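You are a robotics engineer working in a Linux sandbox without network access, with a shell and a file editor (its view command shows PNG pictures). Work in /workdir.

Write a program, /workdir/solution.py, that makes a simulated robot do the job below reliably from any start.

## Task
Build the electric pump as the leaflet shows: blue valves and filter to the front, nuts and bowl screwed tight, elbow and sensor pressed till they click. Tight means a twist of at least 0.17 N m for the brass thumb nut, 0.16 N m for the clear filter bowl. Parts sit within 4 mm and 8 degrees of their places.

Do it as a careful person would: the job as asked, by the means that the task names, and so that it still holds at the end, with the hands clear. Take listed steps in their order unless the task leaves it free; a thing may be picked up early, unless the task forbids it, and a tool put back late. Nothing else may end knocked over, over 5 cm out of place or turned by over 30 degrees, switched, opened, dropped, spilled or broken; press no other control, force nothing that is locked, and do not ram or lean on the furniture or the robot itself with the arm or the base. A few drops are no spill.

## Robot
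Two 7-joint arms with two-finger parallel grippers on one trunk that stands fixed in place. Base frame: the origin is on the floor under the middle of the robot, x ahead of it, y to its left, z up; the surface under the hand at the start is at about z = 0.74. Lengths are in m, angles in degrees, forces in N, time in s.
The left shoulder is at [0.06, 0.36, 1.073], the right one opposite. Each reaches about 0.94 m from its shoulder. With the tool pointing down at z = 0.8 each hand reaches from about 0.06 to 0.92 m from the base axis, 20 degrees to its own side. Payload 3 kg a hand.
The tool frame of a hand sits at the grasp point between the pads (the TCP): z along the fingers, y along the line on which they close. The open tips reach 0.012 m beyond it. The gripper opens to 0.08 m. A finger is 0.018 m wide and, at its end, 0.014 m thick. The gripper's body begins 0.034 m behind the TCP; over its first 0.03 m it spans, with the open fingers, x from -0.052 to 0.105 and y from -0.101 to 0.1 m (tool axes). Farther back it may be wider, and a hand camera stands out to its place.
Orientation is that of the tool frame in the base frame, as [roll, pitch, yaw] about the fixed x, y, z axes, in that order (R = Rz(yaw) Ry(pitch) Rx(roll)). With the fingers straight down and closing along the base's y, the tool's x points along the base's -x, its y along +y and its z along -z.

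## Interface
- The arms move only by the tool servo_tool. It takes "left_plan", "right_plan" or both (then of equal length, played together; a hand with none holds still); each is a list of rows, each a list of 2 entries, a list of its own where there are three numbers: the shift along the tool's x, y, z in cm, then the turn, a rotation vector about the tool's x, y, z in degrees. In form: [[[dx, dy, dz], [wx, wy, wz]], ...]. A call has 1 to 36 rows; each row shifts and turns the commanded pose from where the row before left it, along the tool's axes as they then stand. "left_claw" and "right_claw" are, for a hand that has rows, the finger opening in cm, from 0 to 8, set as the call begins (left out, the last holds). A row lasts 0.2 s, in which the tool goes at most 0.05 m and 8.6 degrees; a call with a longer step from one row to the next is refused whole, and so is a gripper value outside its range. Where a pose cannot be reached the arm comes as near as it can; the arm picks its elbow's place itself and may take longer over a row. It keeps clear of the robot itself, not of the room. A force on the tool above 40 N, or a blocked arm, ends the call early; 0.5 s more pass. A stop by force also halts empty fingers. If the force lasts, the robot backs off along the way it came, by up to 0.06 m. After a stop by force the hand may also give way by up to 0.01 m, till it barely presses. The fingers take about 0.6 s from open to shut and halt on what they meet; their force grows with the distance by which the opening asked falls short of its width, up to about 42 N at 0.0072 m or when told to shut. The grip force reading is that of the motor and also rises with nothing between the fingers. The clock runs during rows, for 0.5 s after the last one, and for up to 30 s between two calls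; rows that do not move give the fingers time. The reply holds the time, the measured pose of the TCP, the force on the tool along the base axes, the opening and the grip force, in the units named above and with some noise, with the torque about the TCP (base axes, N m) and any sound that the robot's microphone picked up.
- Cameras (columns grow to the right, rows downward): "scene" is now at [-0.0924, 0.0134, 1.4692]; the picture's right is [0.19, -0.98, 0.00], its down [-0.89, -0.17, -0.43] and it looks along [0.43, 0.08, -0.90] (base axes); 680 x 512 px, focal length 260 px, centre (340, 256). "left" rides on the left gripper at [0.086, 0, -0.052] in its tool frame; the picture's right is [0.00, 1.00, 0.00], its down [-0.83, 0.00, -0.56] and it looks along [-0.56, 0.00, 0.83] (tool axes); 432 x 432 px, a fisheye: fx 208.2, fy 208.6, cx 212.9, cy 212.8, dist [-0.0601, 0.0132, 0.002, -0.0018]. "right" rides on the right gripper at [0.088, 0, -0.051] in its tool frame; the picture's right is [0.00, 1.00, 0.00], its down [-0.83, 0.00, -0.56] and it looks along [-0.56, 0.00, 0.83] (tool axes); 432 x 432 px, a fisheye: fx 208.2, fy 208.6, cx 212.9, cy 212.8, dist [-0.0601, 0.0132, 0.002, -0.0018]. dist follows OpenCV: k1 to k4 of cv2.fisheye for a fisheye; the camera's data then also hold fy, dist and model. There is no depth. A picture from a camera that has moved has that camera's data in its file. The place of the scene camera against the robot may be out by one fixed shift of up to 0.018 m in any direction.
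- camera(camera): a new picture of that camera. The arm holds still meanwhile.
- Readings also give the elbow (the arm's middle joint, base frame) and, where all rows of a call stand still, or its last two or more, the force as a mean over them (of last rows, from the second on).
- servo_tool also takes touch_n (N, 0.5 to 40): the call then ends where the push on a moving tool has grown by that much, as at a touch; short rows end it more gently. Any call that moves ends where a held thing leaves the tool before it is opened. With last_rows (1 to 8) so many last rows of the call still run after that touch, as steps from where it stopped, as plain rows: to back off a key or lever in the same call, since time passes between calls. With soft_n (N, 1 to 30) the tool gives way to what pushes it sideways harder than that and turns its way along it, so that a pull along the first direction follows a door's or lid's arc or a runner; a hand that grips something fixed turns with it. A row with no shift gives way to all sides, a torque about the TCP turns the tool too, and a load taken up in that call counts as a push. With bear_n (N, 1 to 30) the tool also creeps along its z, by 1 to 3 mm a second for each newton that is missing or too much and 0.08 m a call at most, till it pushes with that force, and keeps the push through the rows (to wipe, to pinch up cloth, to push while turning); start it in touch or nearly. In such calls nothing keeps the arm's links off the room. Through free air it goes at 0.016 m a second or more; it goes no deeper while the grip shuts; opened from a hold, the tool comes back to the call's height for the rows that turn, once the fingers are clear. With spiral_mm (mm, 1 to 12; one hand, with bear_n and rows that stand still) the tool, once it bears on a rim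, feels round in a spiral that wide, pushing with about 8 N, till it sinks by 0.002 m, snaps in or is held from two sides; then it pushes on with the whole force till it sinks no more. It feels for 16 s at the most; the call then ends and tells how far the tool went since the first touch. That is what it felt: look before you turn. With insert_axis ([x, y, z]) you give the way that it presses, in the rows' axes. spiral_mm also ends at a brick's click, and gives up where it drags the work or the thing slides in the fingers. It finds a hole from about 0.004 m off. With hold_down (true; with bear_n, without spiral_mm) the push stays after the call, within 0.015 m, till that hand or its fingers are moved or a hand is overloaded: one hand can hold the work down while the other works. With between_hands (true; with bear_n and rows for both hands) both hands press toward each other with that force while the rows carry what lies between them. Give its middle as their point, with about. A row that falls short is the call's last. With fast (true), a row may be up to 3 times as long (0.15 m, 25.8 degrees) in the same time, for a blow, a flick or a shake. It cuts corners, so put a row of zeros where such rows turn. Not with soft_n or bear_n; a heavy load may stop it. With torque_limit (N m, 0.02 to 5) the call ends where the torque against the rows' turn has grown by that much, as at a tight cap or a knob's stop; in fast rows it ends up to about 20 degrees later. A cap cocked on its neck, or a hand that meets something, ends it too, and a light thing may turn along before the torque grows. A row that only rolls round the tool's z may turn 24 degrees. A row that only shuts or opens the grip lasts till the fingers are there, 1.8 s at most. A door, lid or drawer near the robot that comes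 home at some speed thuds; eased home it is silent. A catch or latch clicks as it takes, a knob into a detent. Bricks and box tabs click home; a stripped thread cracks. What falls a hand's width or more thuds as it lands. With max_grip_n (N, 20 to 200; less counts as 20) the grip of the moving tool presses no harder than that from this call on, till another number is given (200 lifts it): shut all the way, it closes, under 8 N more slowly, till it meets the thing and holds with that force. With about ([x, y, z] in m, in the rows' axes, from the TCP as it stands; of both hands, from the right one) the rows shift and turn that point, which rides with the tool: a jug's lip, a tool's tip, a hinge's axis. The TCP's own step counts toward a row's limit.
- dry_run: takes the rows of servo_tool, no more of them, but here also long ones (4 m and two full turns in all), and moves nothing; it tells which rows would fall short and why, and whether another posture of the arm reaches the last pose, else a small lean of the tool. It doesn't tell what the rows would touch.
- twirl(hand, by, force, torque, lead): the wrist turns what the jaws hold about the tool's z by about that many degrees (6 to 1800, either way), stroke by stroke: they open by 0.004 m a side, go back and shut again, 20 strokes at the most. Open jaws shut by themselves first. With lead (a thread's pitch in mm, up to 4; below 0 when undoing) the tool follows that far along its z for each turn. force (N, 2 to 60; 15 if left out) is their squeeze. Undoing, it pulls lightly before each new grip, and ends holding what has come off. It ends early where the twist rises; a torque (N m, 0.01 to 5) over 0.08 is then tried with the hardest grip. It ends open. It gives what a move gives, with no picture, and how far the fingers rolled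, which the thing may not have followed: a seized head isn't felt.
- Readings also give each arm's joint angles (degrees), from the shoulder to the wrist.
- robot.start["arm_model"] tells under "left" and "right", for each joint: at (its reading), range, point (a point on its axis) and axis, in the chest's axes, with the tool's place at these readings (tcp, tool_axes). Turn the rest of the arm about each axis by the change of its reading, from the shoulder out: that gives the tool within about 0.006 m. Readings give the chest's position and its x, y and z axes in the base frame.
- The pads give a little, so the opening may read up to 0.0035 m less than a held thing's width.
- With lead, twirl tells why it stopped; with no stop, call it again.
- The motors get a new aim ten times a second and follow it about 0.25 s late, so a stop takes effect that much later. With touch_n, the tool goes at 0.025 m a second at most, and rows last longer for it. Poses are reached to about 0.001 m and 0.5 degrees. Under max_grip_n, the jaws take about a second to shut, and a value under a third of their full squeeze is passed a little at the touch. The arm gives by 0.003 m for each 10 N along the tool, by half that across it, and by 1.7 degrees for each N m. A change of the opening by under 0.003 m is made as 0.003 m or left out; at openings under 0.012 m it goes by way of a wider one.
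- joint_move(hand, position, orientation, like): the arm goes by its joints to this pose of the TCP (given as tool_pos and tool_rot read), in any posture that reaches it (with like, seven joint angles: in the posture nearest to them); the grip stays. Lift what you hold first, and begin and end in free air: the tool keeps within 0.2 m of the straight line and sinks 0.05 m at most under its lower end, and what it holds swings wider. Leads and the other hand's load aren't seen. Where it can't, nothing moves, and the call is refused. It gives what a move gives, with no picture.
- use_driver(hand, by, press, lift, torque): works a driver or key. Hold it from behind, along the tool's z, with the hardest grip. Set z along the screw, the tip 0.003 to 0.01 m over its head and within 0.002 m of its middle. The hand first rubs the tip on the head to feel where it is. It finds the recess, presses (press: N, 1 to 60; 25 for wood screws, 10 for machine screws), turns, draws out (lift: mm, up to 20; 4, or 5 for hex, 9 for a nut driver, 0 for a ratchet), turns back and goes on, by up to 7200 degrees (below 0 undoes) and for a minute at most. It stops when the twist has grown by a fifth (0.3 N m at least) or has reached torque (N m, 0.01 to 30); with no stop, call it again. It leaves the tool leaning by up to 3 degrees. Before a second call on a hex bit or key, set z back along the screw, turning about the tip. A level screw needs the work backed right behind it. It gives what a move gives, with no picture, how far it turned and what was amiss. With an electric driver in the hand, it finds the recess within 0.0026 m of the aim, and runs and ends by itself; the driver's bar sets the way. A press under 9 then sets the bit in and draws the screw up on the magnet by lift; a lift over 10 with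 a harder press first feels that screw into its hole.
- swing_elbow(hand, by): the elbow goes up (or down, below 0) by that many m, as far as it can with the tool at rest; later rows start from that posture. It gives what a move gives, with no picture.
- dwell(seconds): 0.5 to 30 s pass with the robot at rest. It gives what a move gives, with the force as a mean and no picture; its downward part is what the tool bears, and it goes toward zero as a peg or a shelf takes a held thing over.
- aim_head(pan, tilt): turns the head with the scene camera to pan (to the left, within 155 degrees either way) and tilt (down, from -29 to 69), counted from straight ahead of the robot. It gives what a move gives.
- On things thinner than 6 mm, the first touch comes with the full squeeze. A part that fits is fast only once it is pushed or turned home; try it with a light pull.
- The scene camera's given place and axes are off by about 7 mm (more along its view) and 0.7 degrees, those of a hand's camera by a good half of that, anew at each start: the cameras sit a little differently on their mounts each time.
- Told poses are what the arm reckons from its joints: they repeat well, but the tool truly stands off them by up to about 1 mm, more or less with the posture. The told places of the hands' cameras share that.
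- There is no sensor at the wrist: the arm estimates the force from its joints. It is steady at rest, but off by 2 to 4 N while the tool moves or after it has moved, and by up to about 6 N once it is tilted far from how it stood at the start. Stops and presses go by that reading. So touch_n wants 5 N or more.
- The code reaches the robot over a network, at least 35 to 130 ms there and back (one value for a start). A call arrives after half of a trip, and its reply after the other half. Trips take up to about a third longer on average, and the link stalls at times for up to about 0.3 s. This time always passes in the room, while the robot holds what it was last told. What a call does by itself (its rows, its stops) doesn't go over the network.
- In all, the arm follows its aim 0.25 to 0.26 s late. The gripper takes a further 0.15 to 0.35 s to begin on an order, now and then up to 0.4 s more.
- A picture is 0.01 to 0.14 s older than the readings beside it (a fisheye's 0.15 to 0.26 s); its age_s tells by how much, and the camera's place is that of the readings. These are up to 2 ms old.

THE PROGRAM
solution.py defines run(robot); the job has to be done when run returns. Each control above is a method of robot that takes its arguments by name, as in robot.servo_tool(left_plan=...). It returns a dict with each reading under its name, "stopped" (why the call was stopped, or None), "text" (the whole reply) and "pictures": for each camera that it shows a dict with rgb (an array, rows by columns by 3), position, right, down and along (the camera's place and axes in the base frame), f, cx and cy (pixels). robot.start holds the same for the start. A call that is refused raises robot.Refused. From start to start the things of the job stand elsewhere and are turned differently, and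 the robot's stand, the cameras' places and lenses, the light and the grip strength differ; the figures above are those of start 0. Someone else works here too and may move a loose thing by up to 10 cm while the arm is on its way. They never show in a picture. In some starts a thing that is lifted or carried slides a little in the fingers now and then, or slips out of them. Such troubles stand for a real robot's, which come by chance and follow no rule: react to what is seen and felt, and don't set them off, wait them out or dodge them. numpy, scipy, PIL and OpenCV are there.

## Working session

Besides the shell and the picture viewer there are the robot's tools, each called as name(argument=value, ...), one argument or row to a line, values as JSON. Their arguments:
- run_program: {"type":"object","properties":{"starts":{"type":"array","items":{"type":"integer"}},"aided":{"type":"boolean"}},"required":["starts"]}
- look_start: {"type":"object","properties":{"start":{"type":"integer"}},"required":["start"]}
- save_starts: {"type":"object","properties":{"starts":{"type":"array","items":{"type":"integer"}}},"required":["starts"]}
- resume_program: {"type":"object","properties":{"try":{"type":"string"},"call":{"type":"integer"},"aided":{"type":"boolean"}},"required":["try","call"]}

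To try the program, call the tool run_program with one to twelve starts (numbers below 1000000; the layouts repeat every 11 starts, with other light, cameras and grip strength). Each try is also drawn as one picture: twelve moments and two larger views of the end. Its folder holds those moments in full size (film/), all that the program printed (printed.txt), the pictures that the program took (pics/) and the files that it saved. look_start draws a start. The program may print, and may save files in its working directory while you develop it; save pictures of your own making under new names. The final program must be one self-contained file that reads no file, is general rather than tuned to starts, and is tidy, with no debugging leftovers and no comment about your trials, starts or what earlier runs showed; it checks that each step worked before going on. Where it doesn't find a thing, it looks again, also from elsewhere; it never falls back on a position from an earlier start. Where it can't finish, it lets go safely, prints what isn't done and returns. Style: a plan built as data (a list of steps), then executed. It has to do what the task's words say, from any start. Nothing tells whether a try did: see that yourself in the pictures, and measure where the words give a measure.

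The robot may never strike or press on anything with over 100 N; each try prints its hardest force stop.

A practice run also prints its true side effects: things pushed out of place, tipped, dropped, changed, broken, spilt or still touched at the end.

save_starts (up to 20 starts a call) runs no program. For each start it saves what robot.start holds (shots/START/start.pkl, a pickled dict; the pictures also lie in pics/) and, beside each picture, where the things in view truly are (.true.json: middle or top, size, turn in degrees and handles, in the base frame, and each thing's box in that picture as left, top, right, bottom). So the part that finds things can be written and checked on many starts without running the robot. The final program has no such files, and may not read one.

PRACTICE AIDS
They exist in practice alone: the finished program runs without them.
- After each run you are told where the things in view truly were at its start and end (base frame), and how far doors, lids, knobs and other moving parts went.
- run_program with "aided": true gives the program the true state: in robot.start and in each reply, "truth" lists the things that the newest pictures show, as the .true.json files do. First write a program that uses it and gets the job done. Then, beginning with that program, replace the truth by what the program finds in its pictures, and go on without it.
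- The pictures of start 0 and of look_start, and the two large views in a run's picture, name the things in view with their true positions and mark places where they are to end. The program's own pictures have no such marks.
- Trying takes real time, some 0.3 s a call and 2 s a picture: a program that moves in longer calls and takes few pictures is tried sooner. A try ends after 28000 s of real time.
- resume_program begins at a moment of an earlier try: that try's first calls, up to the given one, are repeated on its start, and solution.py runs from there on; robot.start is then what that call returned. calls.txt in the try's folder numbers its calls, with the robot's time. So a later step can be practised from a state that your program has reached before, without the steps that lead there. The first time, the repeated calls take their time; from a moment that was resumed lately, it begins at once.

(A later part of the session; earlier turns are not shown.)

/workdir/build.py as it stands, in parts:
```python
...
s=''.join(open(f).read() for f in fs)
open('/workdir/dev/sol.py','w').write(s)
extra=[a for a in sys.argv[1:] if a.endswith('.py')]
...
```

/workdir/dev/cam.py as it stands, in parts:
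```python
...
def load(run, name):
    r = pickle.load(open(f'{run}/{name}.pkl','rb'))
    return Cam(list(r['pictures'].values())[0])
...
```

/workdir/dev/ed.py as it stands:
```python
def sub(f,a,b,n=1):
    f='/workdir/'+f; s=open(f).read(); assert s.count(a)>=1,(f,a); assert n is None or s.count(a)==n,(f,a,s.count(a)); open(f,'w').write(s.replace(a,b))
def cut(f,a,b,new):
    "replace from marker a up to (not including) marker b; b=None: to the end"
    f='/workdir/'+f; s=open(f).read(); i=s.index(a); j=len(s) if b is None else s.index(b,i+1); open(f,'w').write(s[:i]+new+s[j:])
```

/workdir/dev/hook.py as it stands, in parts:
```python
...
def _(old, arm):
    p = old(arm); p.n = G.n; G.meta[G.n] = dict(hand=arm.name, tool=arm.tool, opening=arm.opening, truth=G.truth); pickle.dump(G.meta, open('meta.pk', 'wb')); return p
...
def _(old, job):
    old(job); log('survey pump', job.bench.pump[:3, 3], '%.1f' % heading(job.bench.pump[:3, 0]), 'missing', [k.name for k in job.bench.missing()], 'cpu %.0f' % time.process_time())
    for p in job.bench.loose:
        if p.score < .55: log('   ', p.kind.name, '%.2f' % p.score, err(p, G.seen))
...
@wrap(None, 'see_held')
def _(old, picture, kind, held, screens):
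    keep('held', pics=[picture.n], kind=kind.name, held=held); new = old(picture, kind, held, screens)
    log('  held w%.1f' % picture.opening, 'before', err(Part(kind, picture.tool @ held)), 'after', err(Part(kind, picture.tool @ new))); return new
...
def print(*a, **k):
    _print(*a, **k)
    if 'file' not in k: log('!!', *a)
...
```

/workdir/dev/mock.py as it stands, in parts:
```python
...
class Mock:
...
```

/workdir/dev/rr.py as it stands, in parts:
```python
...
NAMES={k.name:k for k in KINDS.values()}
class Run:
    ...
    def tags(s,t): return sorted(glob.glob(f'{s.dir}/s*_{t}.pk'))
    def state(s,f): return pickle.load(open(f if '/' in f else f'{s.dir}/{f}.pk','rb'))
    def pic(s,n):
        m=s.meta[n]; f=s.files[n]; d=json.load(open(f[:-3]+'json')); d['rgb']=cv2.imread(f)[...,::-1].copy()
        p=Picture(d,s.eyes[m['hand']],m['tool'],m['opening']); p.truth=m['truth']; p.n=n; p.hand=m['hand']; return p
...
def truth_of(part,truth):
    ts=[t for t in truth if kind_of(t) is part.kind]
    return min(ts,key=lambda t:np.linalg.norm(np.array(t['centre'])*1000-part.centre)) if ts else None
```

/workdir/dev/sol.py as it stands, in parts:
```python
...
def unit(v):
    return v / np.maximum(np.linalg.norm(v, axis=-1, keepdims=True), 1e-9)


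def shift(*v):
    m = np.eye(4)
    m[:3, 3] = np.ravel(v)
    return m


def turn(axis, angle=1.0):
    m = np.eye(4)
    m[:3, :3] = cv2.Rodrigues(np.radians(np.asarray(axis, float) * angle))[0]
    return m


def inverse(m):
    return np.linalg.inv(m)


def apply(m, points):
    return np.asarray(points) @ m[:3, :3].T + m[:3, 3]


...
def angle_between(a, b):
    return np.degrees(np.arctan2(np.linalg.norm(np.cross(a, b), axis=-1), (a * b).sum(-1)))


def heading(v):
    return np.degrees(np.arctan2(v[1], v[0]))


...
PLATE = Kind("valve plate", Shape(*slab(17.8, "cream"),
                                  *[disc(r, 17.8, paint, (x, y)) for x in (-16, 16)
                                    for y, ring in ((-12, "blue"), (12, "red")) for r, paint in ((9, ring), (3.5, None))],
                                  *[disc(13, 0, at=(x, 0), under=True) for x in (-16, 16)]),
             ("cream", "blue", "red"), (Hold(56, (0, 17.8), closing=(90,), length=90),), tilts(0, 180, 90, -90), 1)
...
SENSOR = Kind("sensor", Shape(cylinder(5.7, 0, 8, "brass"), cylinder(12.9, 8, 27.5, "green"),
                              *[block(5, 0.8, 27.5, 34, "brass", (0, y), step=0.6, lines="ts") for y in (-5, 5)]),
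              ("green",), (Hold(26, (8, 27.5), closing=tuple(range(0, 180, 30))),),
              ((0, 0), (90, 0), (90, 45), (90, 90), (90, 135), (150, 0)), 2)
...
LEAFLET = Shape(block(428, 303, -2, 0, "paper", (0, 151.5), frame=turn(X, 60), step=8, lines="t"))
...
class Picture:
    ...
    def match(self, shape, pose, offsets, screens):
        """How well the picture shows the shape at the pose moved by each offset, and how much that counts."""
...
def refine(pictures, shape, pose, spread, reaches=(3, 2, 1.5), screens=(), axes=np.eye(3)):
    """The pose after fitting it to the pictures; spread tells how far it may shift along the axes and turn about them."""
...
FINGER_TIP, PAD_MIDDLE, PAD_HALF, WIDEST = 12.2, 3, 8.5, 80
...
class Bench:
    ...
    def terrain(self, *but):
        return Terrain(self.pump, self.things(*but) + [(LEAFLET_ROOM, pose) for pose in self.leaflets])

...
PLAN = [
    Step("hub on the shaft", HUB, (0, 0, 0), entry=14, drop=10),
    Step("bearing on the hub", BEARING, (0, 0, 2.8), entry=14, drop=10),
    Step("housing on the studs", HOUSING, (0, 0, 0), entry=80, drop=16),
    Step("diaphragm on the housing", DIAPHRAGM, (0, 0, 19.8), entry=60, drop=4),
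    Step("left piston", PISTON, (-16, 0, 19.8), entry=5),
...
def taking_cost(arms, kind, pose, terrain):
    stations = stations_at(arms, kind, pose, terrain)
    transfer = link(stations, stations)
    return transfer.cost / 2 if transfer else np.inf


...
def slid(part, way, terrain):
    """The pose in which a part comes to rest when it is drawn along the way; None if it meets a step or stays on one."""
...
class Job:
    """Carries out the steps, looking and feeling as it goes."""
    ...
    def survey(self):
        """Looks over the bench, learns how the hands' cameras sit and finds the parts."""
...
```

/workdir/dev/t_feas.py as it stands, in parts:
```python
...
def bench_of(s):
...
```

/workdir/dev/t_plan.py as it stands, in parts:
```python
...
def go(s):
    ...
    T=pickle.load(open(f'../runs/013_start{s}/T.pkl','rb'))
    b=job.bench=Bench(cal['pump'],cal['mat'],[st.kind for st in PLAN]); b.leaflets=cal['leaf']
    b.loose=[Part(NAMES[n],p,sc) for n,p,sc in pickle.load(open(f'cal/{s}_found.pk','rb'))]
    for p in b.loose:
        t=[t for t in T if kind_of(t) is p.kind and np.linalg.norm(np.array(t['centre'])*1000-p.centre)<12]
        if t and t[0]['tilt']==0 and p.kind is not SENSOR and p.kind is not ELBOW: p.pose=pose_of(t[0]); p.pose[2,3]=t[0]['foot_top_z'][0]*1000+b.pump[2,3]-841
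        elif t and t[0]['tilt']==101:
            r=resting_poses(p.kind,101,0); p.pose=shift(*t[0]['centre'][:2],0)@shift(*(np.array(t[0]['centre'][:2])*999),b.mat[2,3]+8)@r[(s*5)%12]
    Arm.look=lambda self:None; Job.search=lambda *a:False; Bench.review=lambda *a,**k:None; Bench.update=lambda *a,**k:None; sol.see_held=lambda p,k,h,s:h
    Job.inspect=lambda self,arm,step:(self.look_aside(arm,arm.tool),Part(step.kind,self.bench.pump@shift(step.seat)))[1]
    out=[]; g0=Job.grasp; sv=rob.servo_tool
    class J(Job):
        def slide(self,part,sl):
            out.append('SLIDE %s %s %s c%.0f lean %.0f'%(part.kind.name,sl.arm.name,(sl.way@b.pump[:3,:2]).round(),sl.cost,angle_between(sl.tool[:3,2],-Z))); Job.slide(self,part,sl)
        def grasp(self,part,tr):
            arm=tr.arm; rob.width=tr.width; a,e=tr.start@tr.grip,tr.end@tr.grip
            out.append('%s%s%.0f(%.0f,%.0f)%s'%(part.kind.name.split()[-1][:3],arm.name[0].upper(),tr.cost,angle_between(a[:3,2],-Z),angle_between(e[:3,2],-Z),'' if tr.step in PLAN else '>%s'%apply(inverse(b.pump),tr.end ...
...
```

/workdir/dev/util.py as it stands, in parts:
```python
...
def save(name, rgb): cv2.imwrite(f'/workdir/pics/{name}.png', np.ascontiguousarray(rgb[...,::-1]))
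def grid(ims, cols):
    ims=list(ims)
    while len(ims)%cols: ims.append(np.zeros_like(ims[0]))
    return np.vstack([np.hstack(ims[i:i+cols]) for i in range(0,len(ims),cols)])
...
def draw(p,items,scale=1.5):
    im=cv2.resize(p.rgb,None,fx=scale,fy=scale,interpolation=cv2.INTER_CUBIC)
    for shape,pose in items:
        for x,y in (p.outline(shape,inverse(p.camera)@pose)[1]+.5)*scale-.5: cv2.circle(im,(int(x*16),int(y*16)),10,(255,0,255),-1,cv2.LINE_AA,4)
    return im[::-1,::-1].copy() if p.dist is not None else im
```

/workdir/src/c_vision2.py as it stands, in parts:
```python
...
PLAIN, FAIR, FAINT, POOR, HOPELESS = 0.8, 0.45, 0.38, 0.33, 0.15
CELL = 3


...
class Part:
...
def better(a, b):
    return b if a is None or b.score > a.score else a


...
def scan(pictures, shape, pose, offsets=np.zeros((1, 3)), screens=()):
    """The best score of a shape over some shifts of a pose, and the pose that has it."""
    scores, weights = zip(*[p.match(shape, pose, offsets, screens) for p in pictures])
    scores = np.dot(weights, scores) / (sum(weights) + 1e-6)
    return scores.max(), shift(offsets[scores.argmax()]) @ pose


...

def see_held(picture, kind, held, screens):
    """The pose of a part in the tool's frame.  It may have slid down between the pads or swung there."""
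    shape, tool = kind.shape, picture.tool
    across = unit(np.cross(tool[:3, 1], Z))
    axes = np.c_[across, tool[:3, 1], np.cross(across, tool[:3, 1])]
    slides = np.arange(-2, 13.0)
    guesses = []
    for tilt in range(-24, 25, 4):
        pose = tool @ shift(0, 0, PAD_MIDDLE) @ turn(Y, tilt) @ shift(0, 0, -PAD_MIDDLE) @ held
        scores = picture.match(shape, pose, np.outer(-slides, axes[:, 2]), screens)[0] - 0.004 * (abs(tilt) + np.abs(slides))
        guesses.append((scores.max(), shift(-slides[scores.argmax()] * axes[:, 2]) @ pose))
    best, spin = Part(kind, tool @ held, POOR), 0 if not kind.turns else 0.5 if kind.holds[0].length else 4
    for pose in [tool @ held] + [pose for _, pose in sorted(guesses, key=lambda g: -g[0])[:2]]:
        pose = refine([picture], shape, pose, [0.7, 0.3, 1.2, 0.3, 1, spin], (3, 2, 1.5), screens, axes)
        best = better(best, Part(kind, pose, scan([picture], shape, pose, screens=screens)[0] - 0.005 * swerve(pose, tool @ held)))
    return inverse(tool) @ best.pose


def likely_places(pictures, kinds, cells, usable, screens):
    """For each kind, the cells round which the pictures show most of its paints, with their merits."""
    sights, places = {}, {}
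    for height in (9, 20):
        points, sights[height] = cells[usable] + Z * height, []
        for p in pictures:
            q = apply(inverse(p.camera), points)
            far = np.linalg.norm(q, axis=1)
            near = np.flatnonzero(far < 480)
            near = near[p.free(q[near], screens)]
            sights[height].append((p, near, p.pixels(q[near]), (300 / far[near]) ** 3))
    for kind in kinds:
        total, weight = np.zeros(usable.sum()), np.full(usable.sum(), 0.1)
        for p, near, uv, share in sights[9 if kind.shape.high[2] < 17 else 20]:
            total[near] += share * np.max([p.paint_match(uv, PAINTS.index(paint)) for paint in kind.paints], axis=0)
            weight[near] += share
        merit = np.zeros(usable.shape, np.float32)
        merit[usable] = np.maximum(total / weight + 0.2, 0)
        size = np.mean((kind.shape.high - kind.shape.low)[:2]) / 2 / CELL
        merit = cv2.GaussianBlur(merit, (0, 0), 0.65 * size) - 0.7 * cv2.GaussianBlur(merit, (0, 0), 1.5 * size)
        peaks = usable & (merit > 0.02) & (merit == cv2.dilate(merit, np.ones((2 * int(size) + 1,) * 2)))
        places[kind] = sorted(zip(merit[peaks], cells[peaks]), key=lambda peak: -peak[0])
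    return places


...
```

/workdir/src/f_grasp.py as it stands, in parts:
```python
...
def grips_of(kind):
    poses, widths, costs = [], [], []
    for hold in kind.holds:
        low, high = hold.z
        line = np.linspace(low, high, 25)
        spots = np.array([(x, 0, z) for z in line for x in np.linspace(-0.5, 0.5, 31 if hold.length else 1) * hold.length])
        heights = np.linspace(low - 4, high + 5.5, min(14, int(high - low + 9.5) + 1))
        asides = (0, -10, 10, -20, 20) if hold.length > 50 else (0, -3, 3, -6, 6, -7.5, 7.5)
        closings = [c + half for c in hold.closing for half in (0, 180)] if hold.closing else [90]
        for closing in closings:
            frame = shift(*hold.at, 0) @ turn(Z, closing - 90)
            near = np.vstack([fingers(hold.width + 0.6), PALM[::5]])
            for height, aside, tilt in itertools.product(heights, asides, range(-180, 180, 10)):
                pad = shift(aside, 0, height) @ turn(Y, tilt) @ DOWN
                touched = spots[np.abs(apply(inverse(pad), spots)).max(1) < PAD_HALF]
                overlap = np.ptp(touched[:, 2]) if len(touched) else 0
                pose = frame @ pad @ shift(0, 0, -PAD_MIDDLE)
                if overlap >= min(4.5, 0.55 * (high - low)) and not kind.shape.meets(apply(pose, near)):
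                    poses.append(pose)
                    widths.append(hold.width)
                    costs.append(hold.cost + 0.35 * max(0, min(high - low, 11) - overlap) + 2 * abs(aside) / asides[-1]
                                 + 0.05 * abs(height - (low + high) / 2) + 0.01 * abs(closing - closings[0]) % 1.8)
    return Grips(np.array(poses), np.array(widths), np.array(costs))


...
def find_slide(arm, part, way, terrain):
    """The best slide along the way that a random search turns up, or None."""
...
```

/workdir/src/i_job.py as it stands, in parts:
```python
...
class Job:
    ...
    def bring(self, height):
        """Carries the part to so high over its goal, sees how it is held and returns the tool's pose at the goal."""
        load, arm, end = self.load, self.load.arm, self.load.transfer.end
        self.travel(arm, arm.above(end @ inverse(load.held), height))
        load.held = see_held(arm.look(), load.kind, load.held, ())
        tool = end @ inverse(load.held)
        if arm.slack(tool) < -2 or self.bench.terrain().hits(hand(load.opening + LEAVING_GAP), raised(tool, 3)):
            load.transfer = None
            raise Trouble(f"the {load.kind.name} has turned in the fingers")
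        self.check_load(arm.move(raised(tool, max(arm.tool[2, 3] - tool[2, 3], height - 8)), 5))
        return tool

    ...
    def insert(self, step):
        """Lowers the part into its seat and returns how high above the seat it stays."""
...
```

View /workdir/pics/a.png

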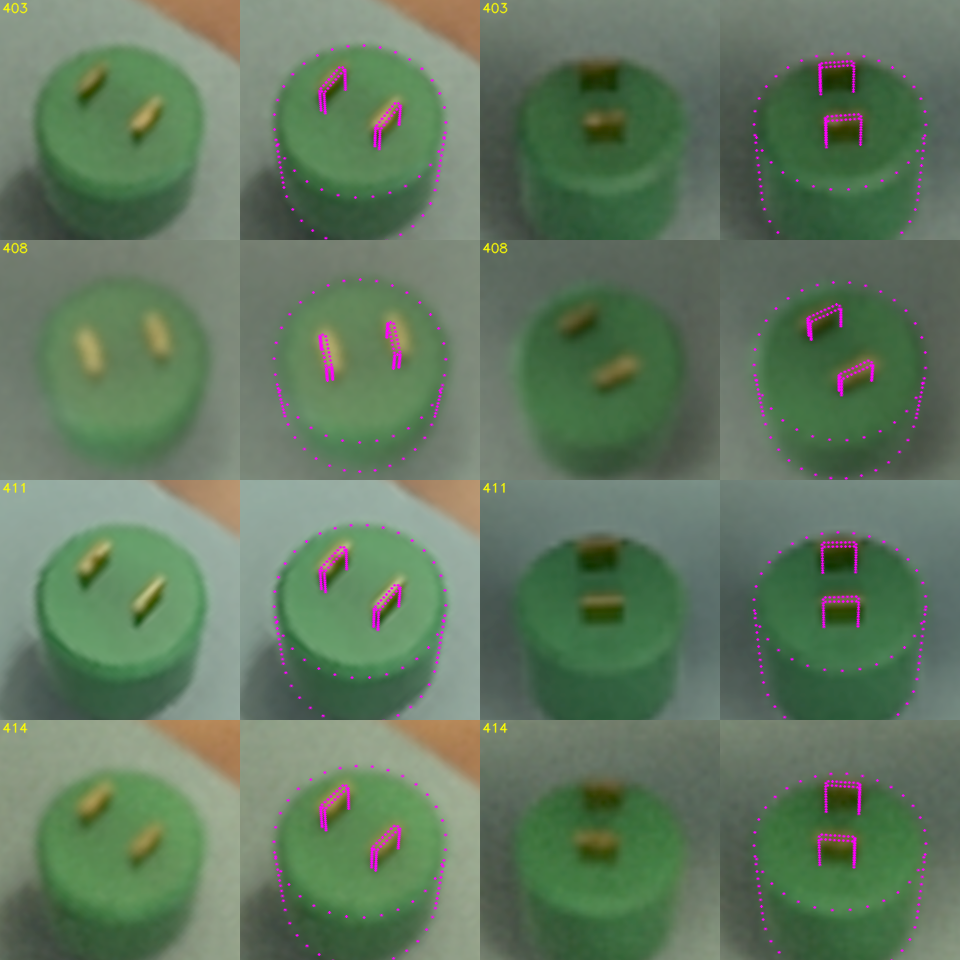

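```bash
cd /workdir; cat > /tmp/e1.py <<'EOF'
import sys; sys.path.insert(0,'/workdir/dev')
from ed import *
cut('src/c_vision2.py','def see_held','def likely_places','''def see_held(picture, kind, held):
    """The pose of a part in the tool's frame.  It may have slid down between the pads, or swung or spun there."""
    shape, tool = kind.shape, picture.tool
    across = unit(np.cross(tool[:3, 1], Z))
    axes = np.c_[across, tool[:3, 1], np.cross(across, tool[:3, 1])]
    slides, spins = np.arange(-2, 13.0), (0, -7, 7, -14, 14, -21, 21) if kind.turns and not kind.holds[0].length else (0,)
    guesses = []
    for tilt, spin in itertools.product(range(-24, 25, 4), spins):
        pose = tool @ shift(0, 0, PAD_MIDDLE) @ turn(Y, tilt) @ shift(0, 0, -PAD_MIDDLE) @ held @ turn(Z, spin)
        scores = picture.match(shape, pose, np.outer(-slides, axes[:, 2]), ())[0]
        scores = scores - TILT_COST * abs(tilt) - 0.002 * abs(spin) - 0.004 * np.abs(slides)
        guesses.append((scores.max(), shift(-slides[scores.argmax()] * axes[:, 2]) @ pose))
    best = Part(kind, tool @ held, max(HOPELESS, scan([picture], shape, tool @ held)[0] + 0.02))
    for pose in [tool @ held] + [pose for _, pose in sorted(guesses, key=lambda g: -g[0])[:2]]:
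        pose = refine([picture], shape, pose, [0.5, 0.3, 1.2, 0.2, 0.6, 0.2 if len(spins) == 1 else 3], (3, 2, 1.5), (), axes)
        tilt = angle_between(pose[:3, 2], (tool @ held)[:3, 2])
        best = better(best, Part(kind, pose, scan([picture], shape, pose)[0] - TILT_COST * tilt))
    return inverse(tool) @ best.pose


''')
sub('src/c_vision2.py','CELL = 3\n','CELL, TILT_COST = 3, 0.01\n')
sub('src/i_job.py','load.kind, load.held, ())','load.kind, load.held)')
sub('dev/hook.py','def _(old, picture, kind, held, screens):','def _(old, picture, kind, held):')
sub('dev/hook.py','old(picture, kind, held, screens)','old(picture, kind, held)')
sub('dev/t_plan.py','lambda p,k,h,s:h','lambda p,k,h:h')
EOF
python3 /tmp/e1.py; python3 build.py --lib; cd dev; cat > t_held.py <<'EOF'
from rr import *
import sys,time
def go(name):
    r=Run(name); out=[]
    for f in r.tags('held'):
        st=r.state(f); k=NAMES[st['kind']]; p=r.pic(st['pics'][0]); a=Part(k,p.tool@st['held']); t=truth_of(a,p.truth)
        b=Part(k,p.tool@see_held(p,k,st['held'])); row=[]
        for q in (a,b):
            c=apply(q.pose,(0,0,13.8)) if k is SENSOR else q.centre
            yaw=(heading(q.pose[:3,0])-(t['yaw'] if t else -90)+90)%180-90 if k.turns else 0
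            row+=[*(c-np.array(t['centre'])*1000 if t else np.zeros(3)),angle_between(q.pose[:3,2],Z)-(t['tilt'] if t else 0),yaw,scan([p],k.shape,q.pose)[0]]
        out.append((name[-3:],p.n,k.name,row))
    return out
if __name__=='__main__':
    import multiprocessing as mp
    with mp.Pool(2) as P: R=sum(P.map(go,sys.argv[1:]),[])
    A=np.array([r[3] for r in R]).reshape(-1,2,6); np.set_printoptions(precision=1)
    print('rms',np.sqrt((A**2).mean(0)))
    for key in sorted({r[2] for r in R}):
        m=[r[2]==key for r in R]; print(key,'z',A[m,1,2].mean().round(1),'score %.2f'%A[m,1,5].mean(),end='; ')
    print()
    for r,a in zip(R,A):
        if np.hypot(*a[1,:2])>2 or abs(a[1,2])>2.4 or abs(a[1,3])>3.5 or abs(a[1,4])>2.5 or abs(a[0,2])>3: print(*r[:3],a[0,:5],a[1,:5],'%.2f %.2f'%tuple(a[:,5]))
EOF
export OMP_NUM_THREADS=1 OPENBLAS_NUM_THREADS=1; python3 t_held.py 018_start403 018_start408 018_start411 018_start414
```

```text
rms [[ 0.6  0.6  1.8  3.9 11.2  0.5]
 [ 0.8  0.6  1.4  3.1 10.9  0.6]]
bearing z 0.8 score 0.53; blue valve z 0.6 score 0.45; bowl z 1.3 score 0.68; diaphragm z 0.9 score 0.83; elbow z 0.5 score 0.24; filter z 1.8 score 0.26; housing z 1.5 score 0.67; hub z 2.3 score 0.80; piston z 0.5 score 0.22; pump head z 1.9 score 0.77; red valve z 0.8 score 0.56; sensor z 0.8 score 0.53; thumb nut z 1.4 score 0.85; valve plate z 1.6 score 0.83; 
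403 44 hub [ 0.5  0.3  2.9 -0.3  0. ] [1.3 0.4 3.  3.3 0. ] 0.68 0.74
403 400 sensor [0.  0.  0.  0.3 0.4] [ 0.   0.   0.   0.3 -2.8] 0.40 0.43
408 220 red valve [ 1.   0.2 -1.8 -7.6  0. ] [ 0.9 -0.6  0.9 -3.6  0. ] 0.27 0.56
408 307 pump head [ 0.6 -0.3  0.4  0.1 -0. ] [ 0.4  0.4  2.8  0.4 -0.1] 0.47 0.73
408 369 filter [0.9 0.5 1.3 0.3 0. ] [-0.  -0.4  1.9  4.   0. ] 0.41 0.48
408 470 sensor [-0.1  0.3  1.9 -5.  23.2] [ 0.1  0.4  1.6 -5.1 22.8] 0.54 0.57
408 500 sensor [  1.3  -0.6   2.6 -12.  -26.8] [  1.5  -0.4   1.6 -12.  -32.8] 0.50 0.64
408 534 sensor [ -0.1  -1.1   2.  -10.2  31.6] [-0.1 -0.8  2.  -6.1 30.6] 0.49 0.61
408 556 sensor [  0.5  -0.6   3.9 -21.1 -43.8] [  0.3   0.3   0.5  -4.9 -43.7] 0.31 0.68
408 577 sensor [  0.9  -0.5   4.5 -19.7  73.1] [  0.6  -0.5  -0.  -19.7  62.7] 0.14 0.46
411 99 housing [-0.3  0.9  8.6  0.1 -0.2] [-0.6  0.1  1.5  0.1 -0.1] 0.19 0.80
411 194 valve plate [ 0.   0.2  5.  -0.8  0.2] [-0.   0.   1.5 -0.1  0.2] 0.35 0.72
411 388 elbow [ 2.6  0.2  4.1 -2.8 13. ] [ 5.2  0.4  0.3 -2.8 28.3] 0.10 0.16
414 44 hub [1.  0.4 2.6 0.3 0. ] [1.  0.4 2.6 0.3 0. ] 0.77 0.77
414 292 thumb nut [-0.1  0.7  0.7  0.2  0. ] [-0.3  1.3  2.8  3.7  0. ] 0.54 0.89
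414 332 filter [-0.4 -0.4  2.8 -0.6  0. ] [-0.4 -0.4  2.8 -0.6  0. ] 0.04 0.04
414 394 sensor [ 0.   0.   0.   0.2 -0.3] [0.  0.  0.  0.3 2.9] 0.37 0.40
```

```bash
cd /workdir/dev; cat > /tmp/a.py <<'EOF'
import sys; sys.path.insert(0,'/workdir/dev')
from rr import *
from t_feas import bench_of
import mock
job=Job(mock.Mock(0))
def topview(b,name,extra=()):
    t=b.terrain(); h=t.maps[0]; im=cv2.applyColorMap(np.uint8(np.clip((h-735)*3,0,255)),cv2.COLORMAP_TURBO)[::-1,:,::-1].copy()
    for p in b.loose:
        x,y=apply(t.frame,p.centre)[:2]; cv2.putText(im,p.kind.name[:3],(int(x)-10,int(540-y)),0,.4,(255,255,255),1)
    return im
b=bench_of(317); p=next(p for p in b.loose if p.kind is PLATE); print(p.centre,apply(inverse(b.pump),p.centre),heading(p.pose[:3,0]),[ (apply(inverse(b.pump),l[:3,3]),heading(l[:3,0])) for l in b.leaflets])
T=pickle.load(open(f'../runs/013_start317/T.pkl','rb')); print([t for t in T if 'plate' in t['name']])
ps=survey(317)
a=grid([draw(q,[p.thing]+[(LEAFLET,l) for l in b.leaflets],1.0) for q in ps[:3]],3)
save('a',np.vstack([topview(b,'a')[:,:1296],a]))
EOF
export OMP_NUM_THREADS=1 OPENBLAS_NUM_THREADS=1; python3 /tmp/a.py
```

```text
[828.    88.   748.38] [ 21.81 133.32 -92.1 ] 172.0 [(array([-339.33,   -9.94, -100.48]), np.float64(-88.47408464482633)), (array([ 646.03,   46.13, -100.48]), np.float64(-89.64419936652526))]
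[{'name': 'cream valve plate', 'centre': [0.828, 0.088, 0.749], 'size': [0.104, 0.056, 0.018], 'yaw': 172.0, 'tilt': 0, 'foot_top_z': [0.74, 0.758]}]
```

View /workdir/pics/a.png

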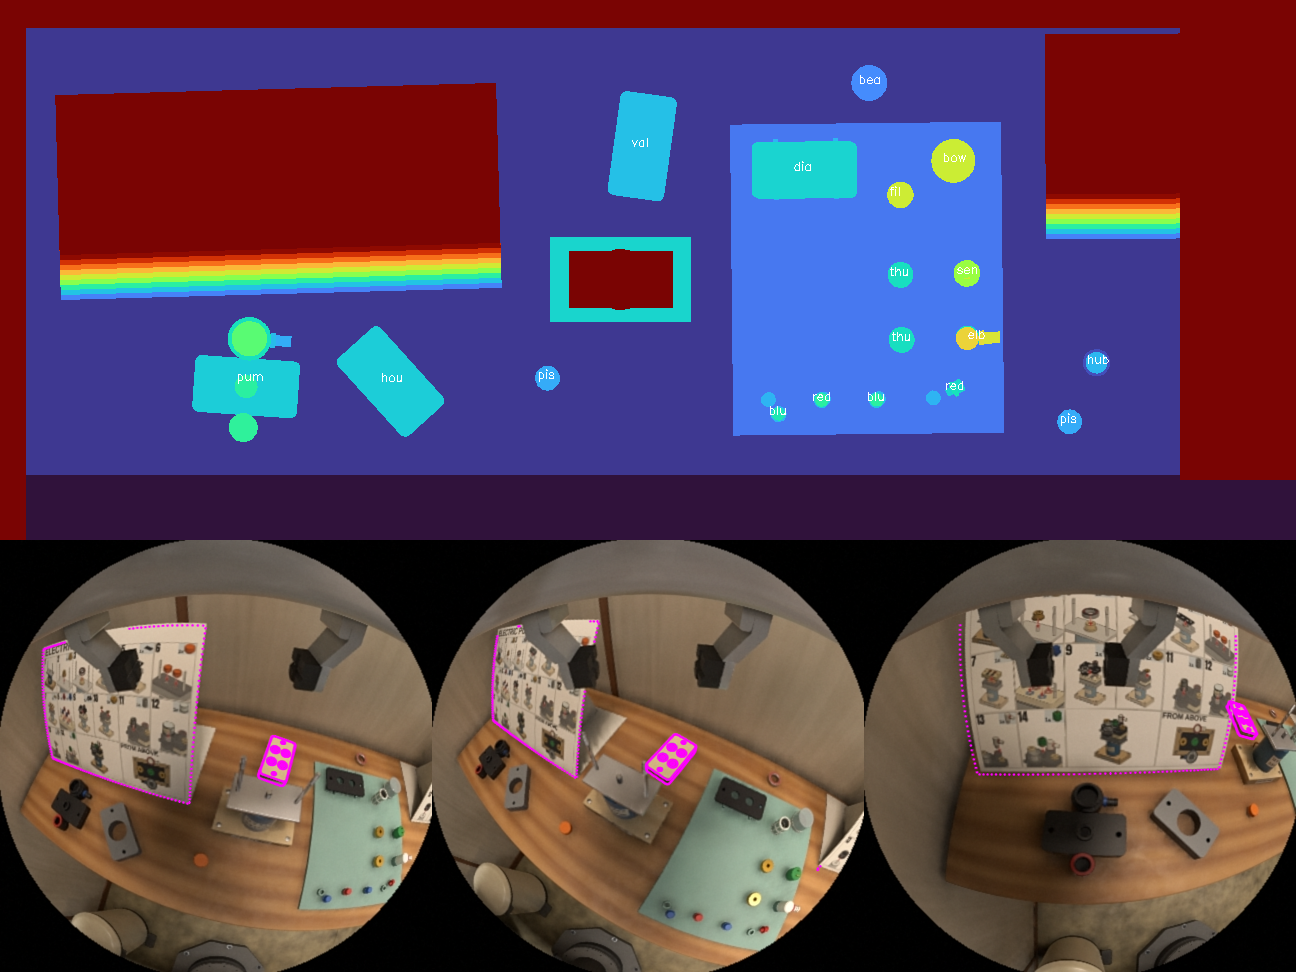

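```bash
cd /workdir; cat > /tmp/e1.py <<'EOF'
import sys; sys.path.insert(0,'/workdir/dev')
from ed import *
sub('src/f_grasp.py','asides = (0, -10, 10, -20, 20) if hold.length > 50','asides = (0, -10, 10, -22, 22, -36, 36) if hold.length > 50')
sub('src/f_grasp.py','2 * abs(aside) / asides[-1]','abs(aside) * (0.1 if hold.length > 50 else 0.27)')
EOF
python3 /tmp/e1.py; python3 build.py --lib; cd dev; cat > /tmp/a.py <<'EOF'
import sys,time; sys.path.insert(0,'/workdir/dev')
from rr import *
from t_feas import bench_of
import mock
job=Job(mock.Mock(0)); arms=job.arms
b=bench_of(317); p=next(p for p in b.loose if p.kind is PLATE)
for st in PLAN[:6]:
    q=next(q for q in b.loose if q.kind is st.kind); b.loose.remove(q); b.built.append(Part(st.kind,b.pump@shift(st.seat)))
ter=b.terrain(p)
for dy in (40,20,0,-20):
    row=[]
    for dx in range(-110,70,20):
        way=b.pump[:3,:2]@(dx,dy); pose=slid(p,way,ter)
        row.append('  - ' if pose is None else '%4.0f'%taking_cost(arms,PLATE,pose,ter))
    print(dy,*row)
for d in ((-20,0),(-70,0),(40,0),(0,20)):
    for a in arms:
        s=find_slide(a,p,b.pump[:3,:2]@d,ter); print(d,a.name,s and (round(s.cost,1),round(angle_between(s.tool[:3,2],-Z))))
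EOF
export OMP_NUM_THREADS=1 OPENBLAS_NUM_THREADS=1; python3 /tmp/a.py
```

```text
40   -   inf  inf  inf  inf  inf  inf  inf  inf
20   -   inf  inf  inf  inf  inf  inf  inf  inf
0   -   inf  inf  inf  inf  inf  inf  inf  inf
-20   -   inf  inf  inf  inf    7  inf  inf  inf
(-20, 0) left (np.float64(6.8), 6)
(-20, 0) right (np.float64(11.5), 29)
(-70, 0) left (np.float64(10.4), 5)
(-70, 0) right None
(40, 0) left (np.float64(10.4), 4)
(40, 0) right (np.float64(9.0), 32)
(0, 20) left (np.float64(9.3), 3)
(0, 20) right (np.float64(11.3), 31)
```

```bash
cd /workdir; ls; wc -l src/*.py
```

```text
build.py
dev
pics
runs
shots
solution.py
src
src_v1
start0
   249 src/a_geometry.py
   156 src/b_models.py
   259 src/c_vision.py
   168 src/c_vision2.py
   117 src/d_room.py
   145 src/e_arm.py
   190 src/f_grasp.py
   137 src/g_bench.py
   189 src/h_plan.py
   492 src/i_job.py
  2102 total
```

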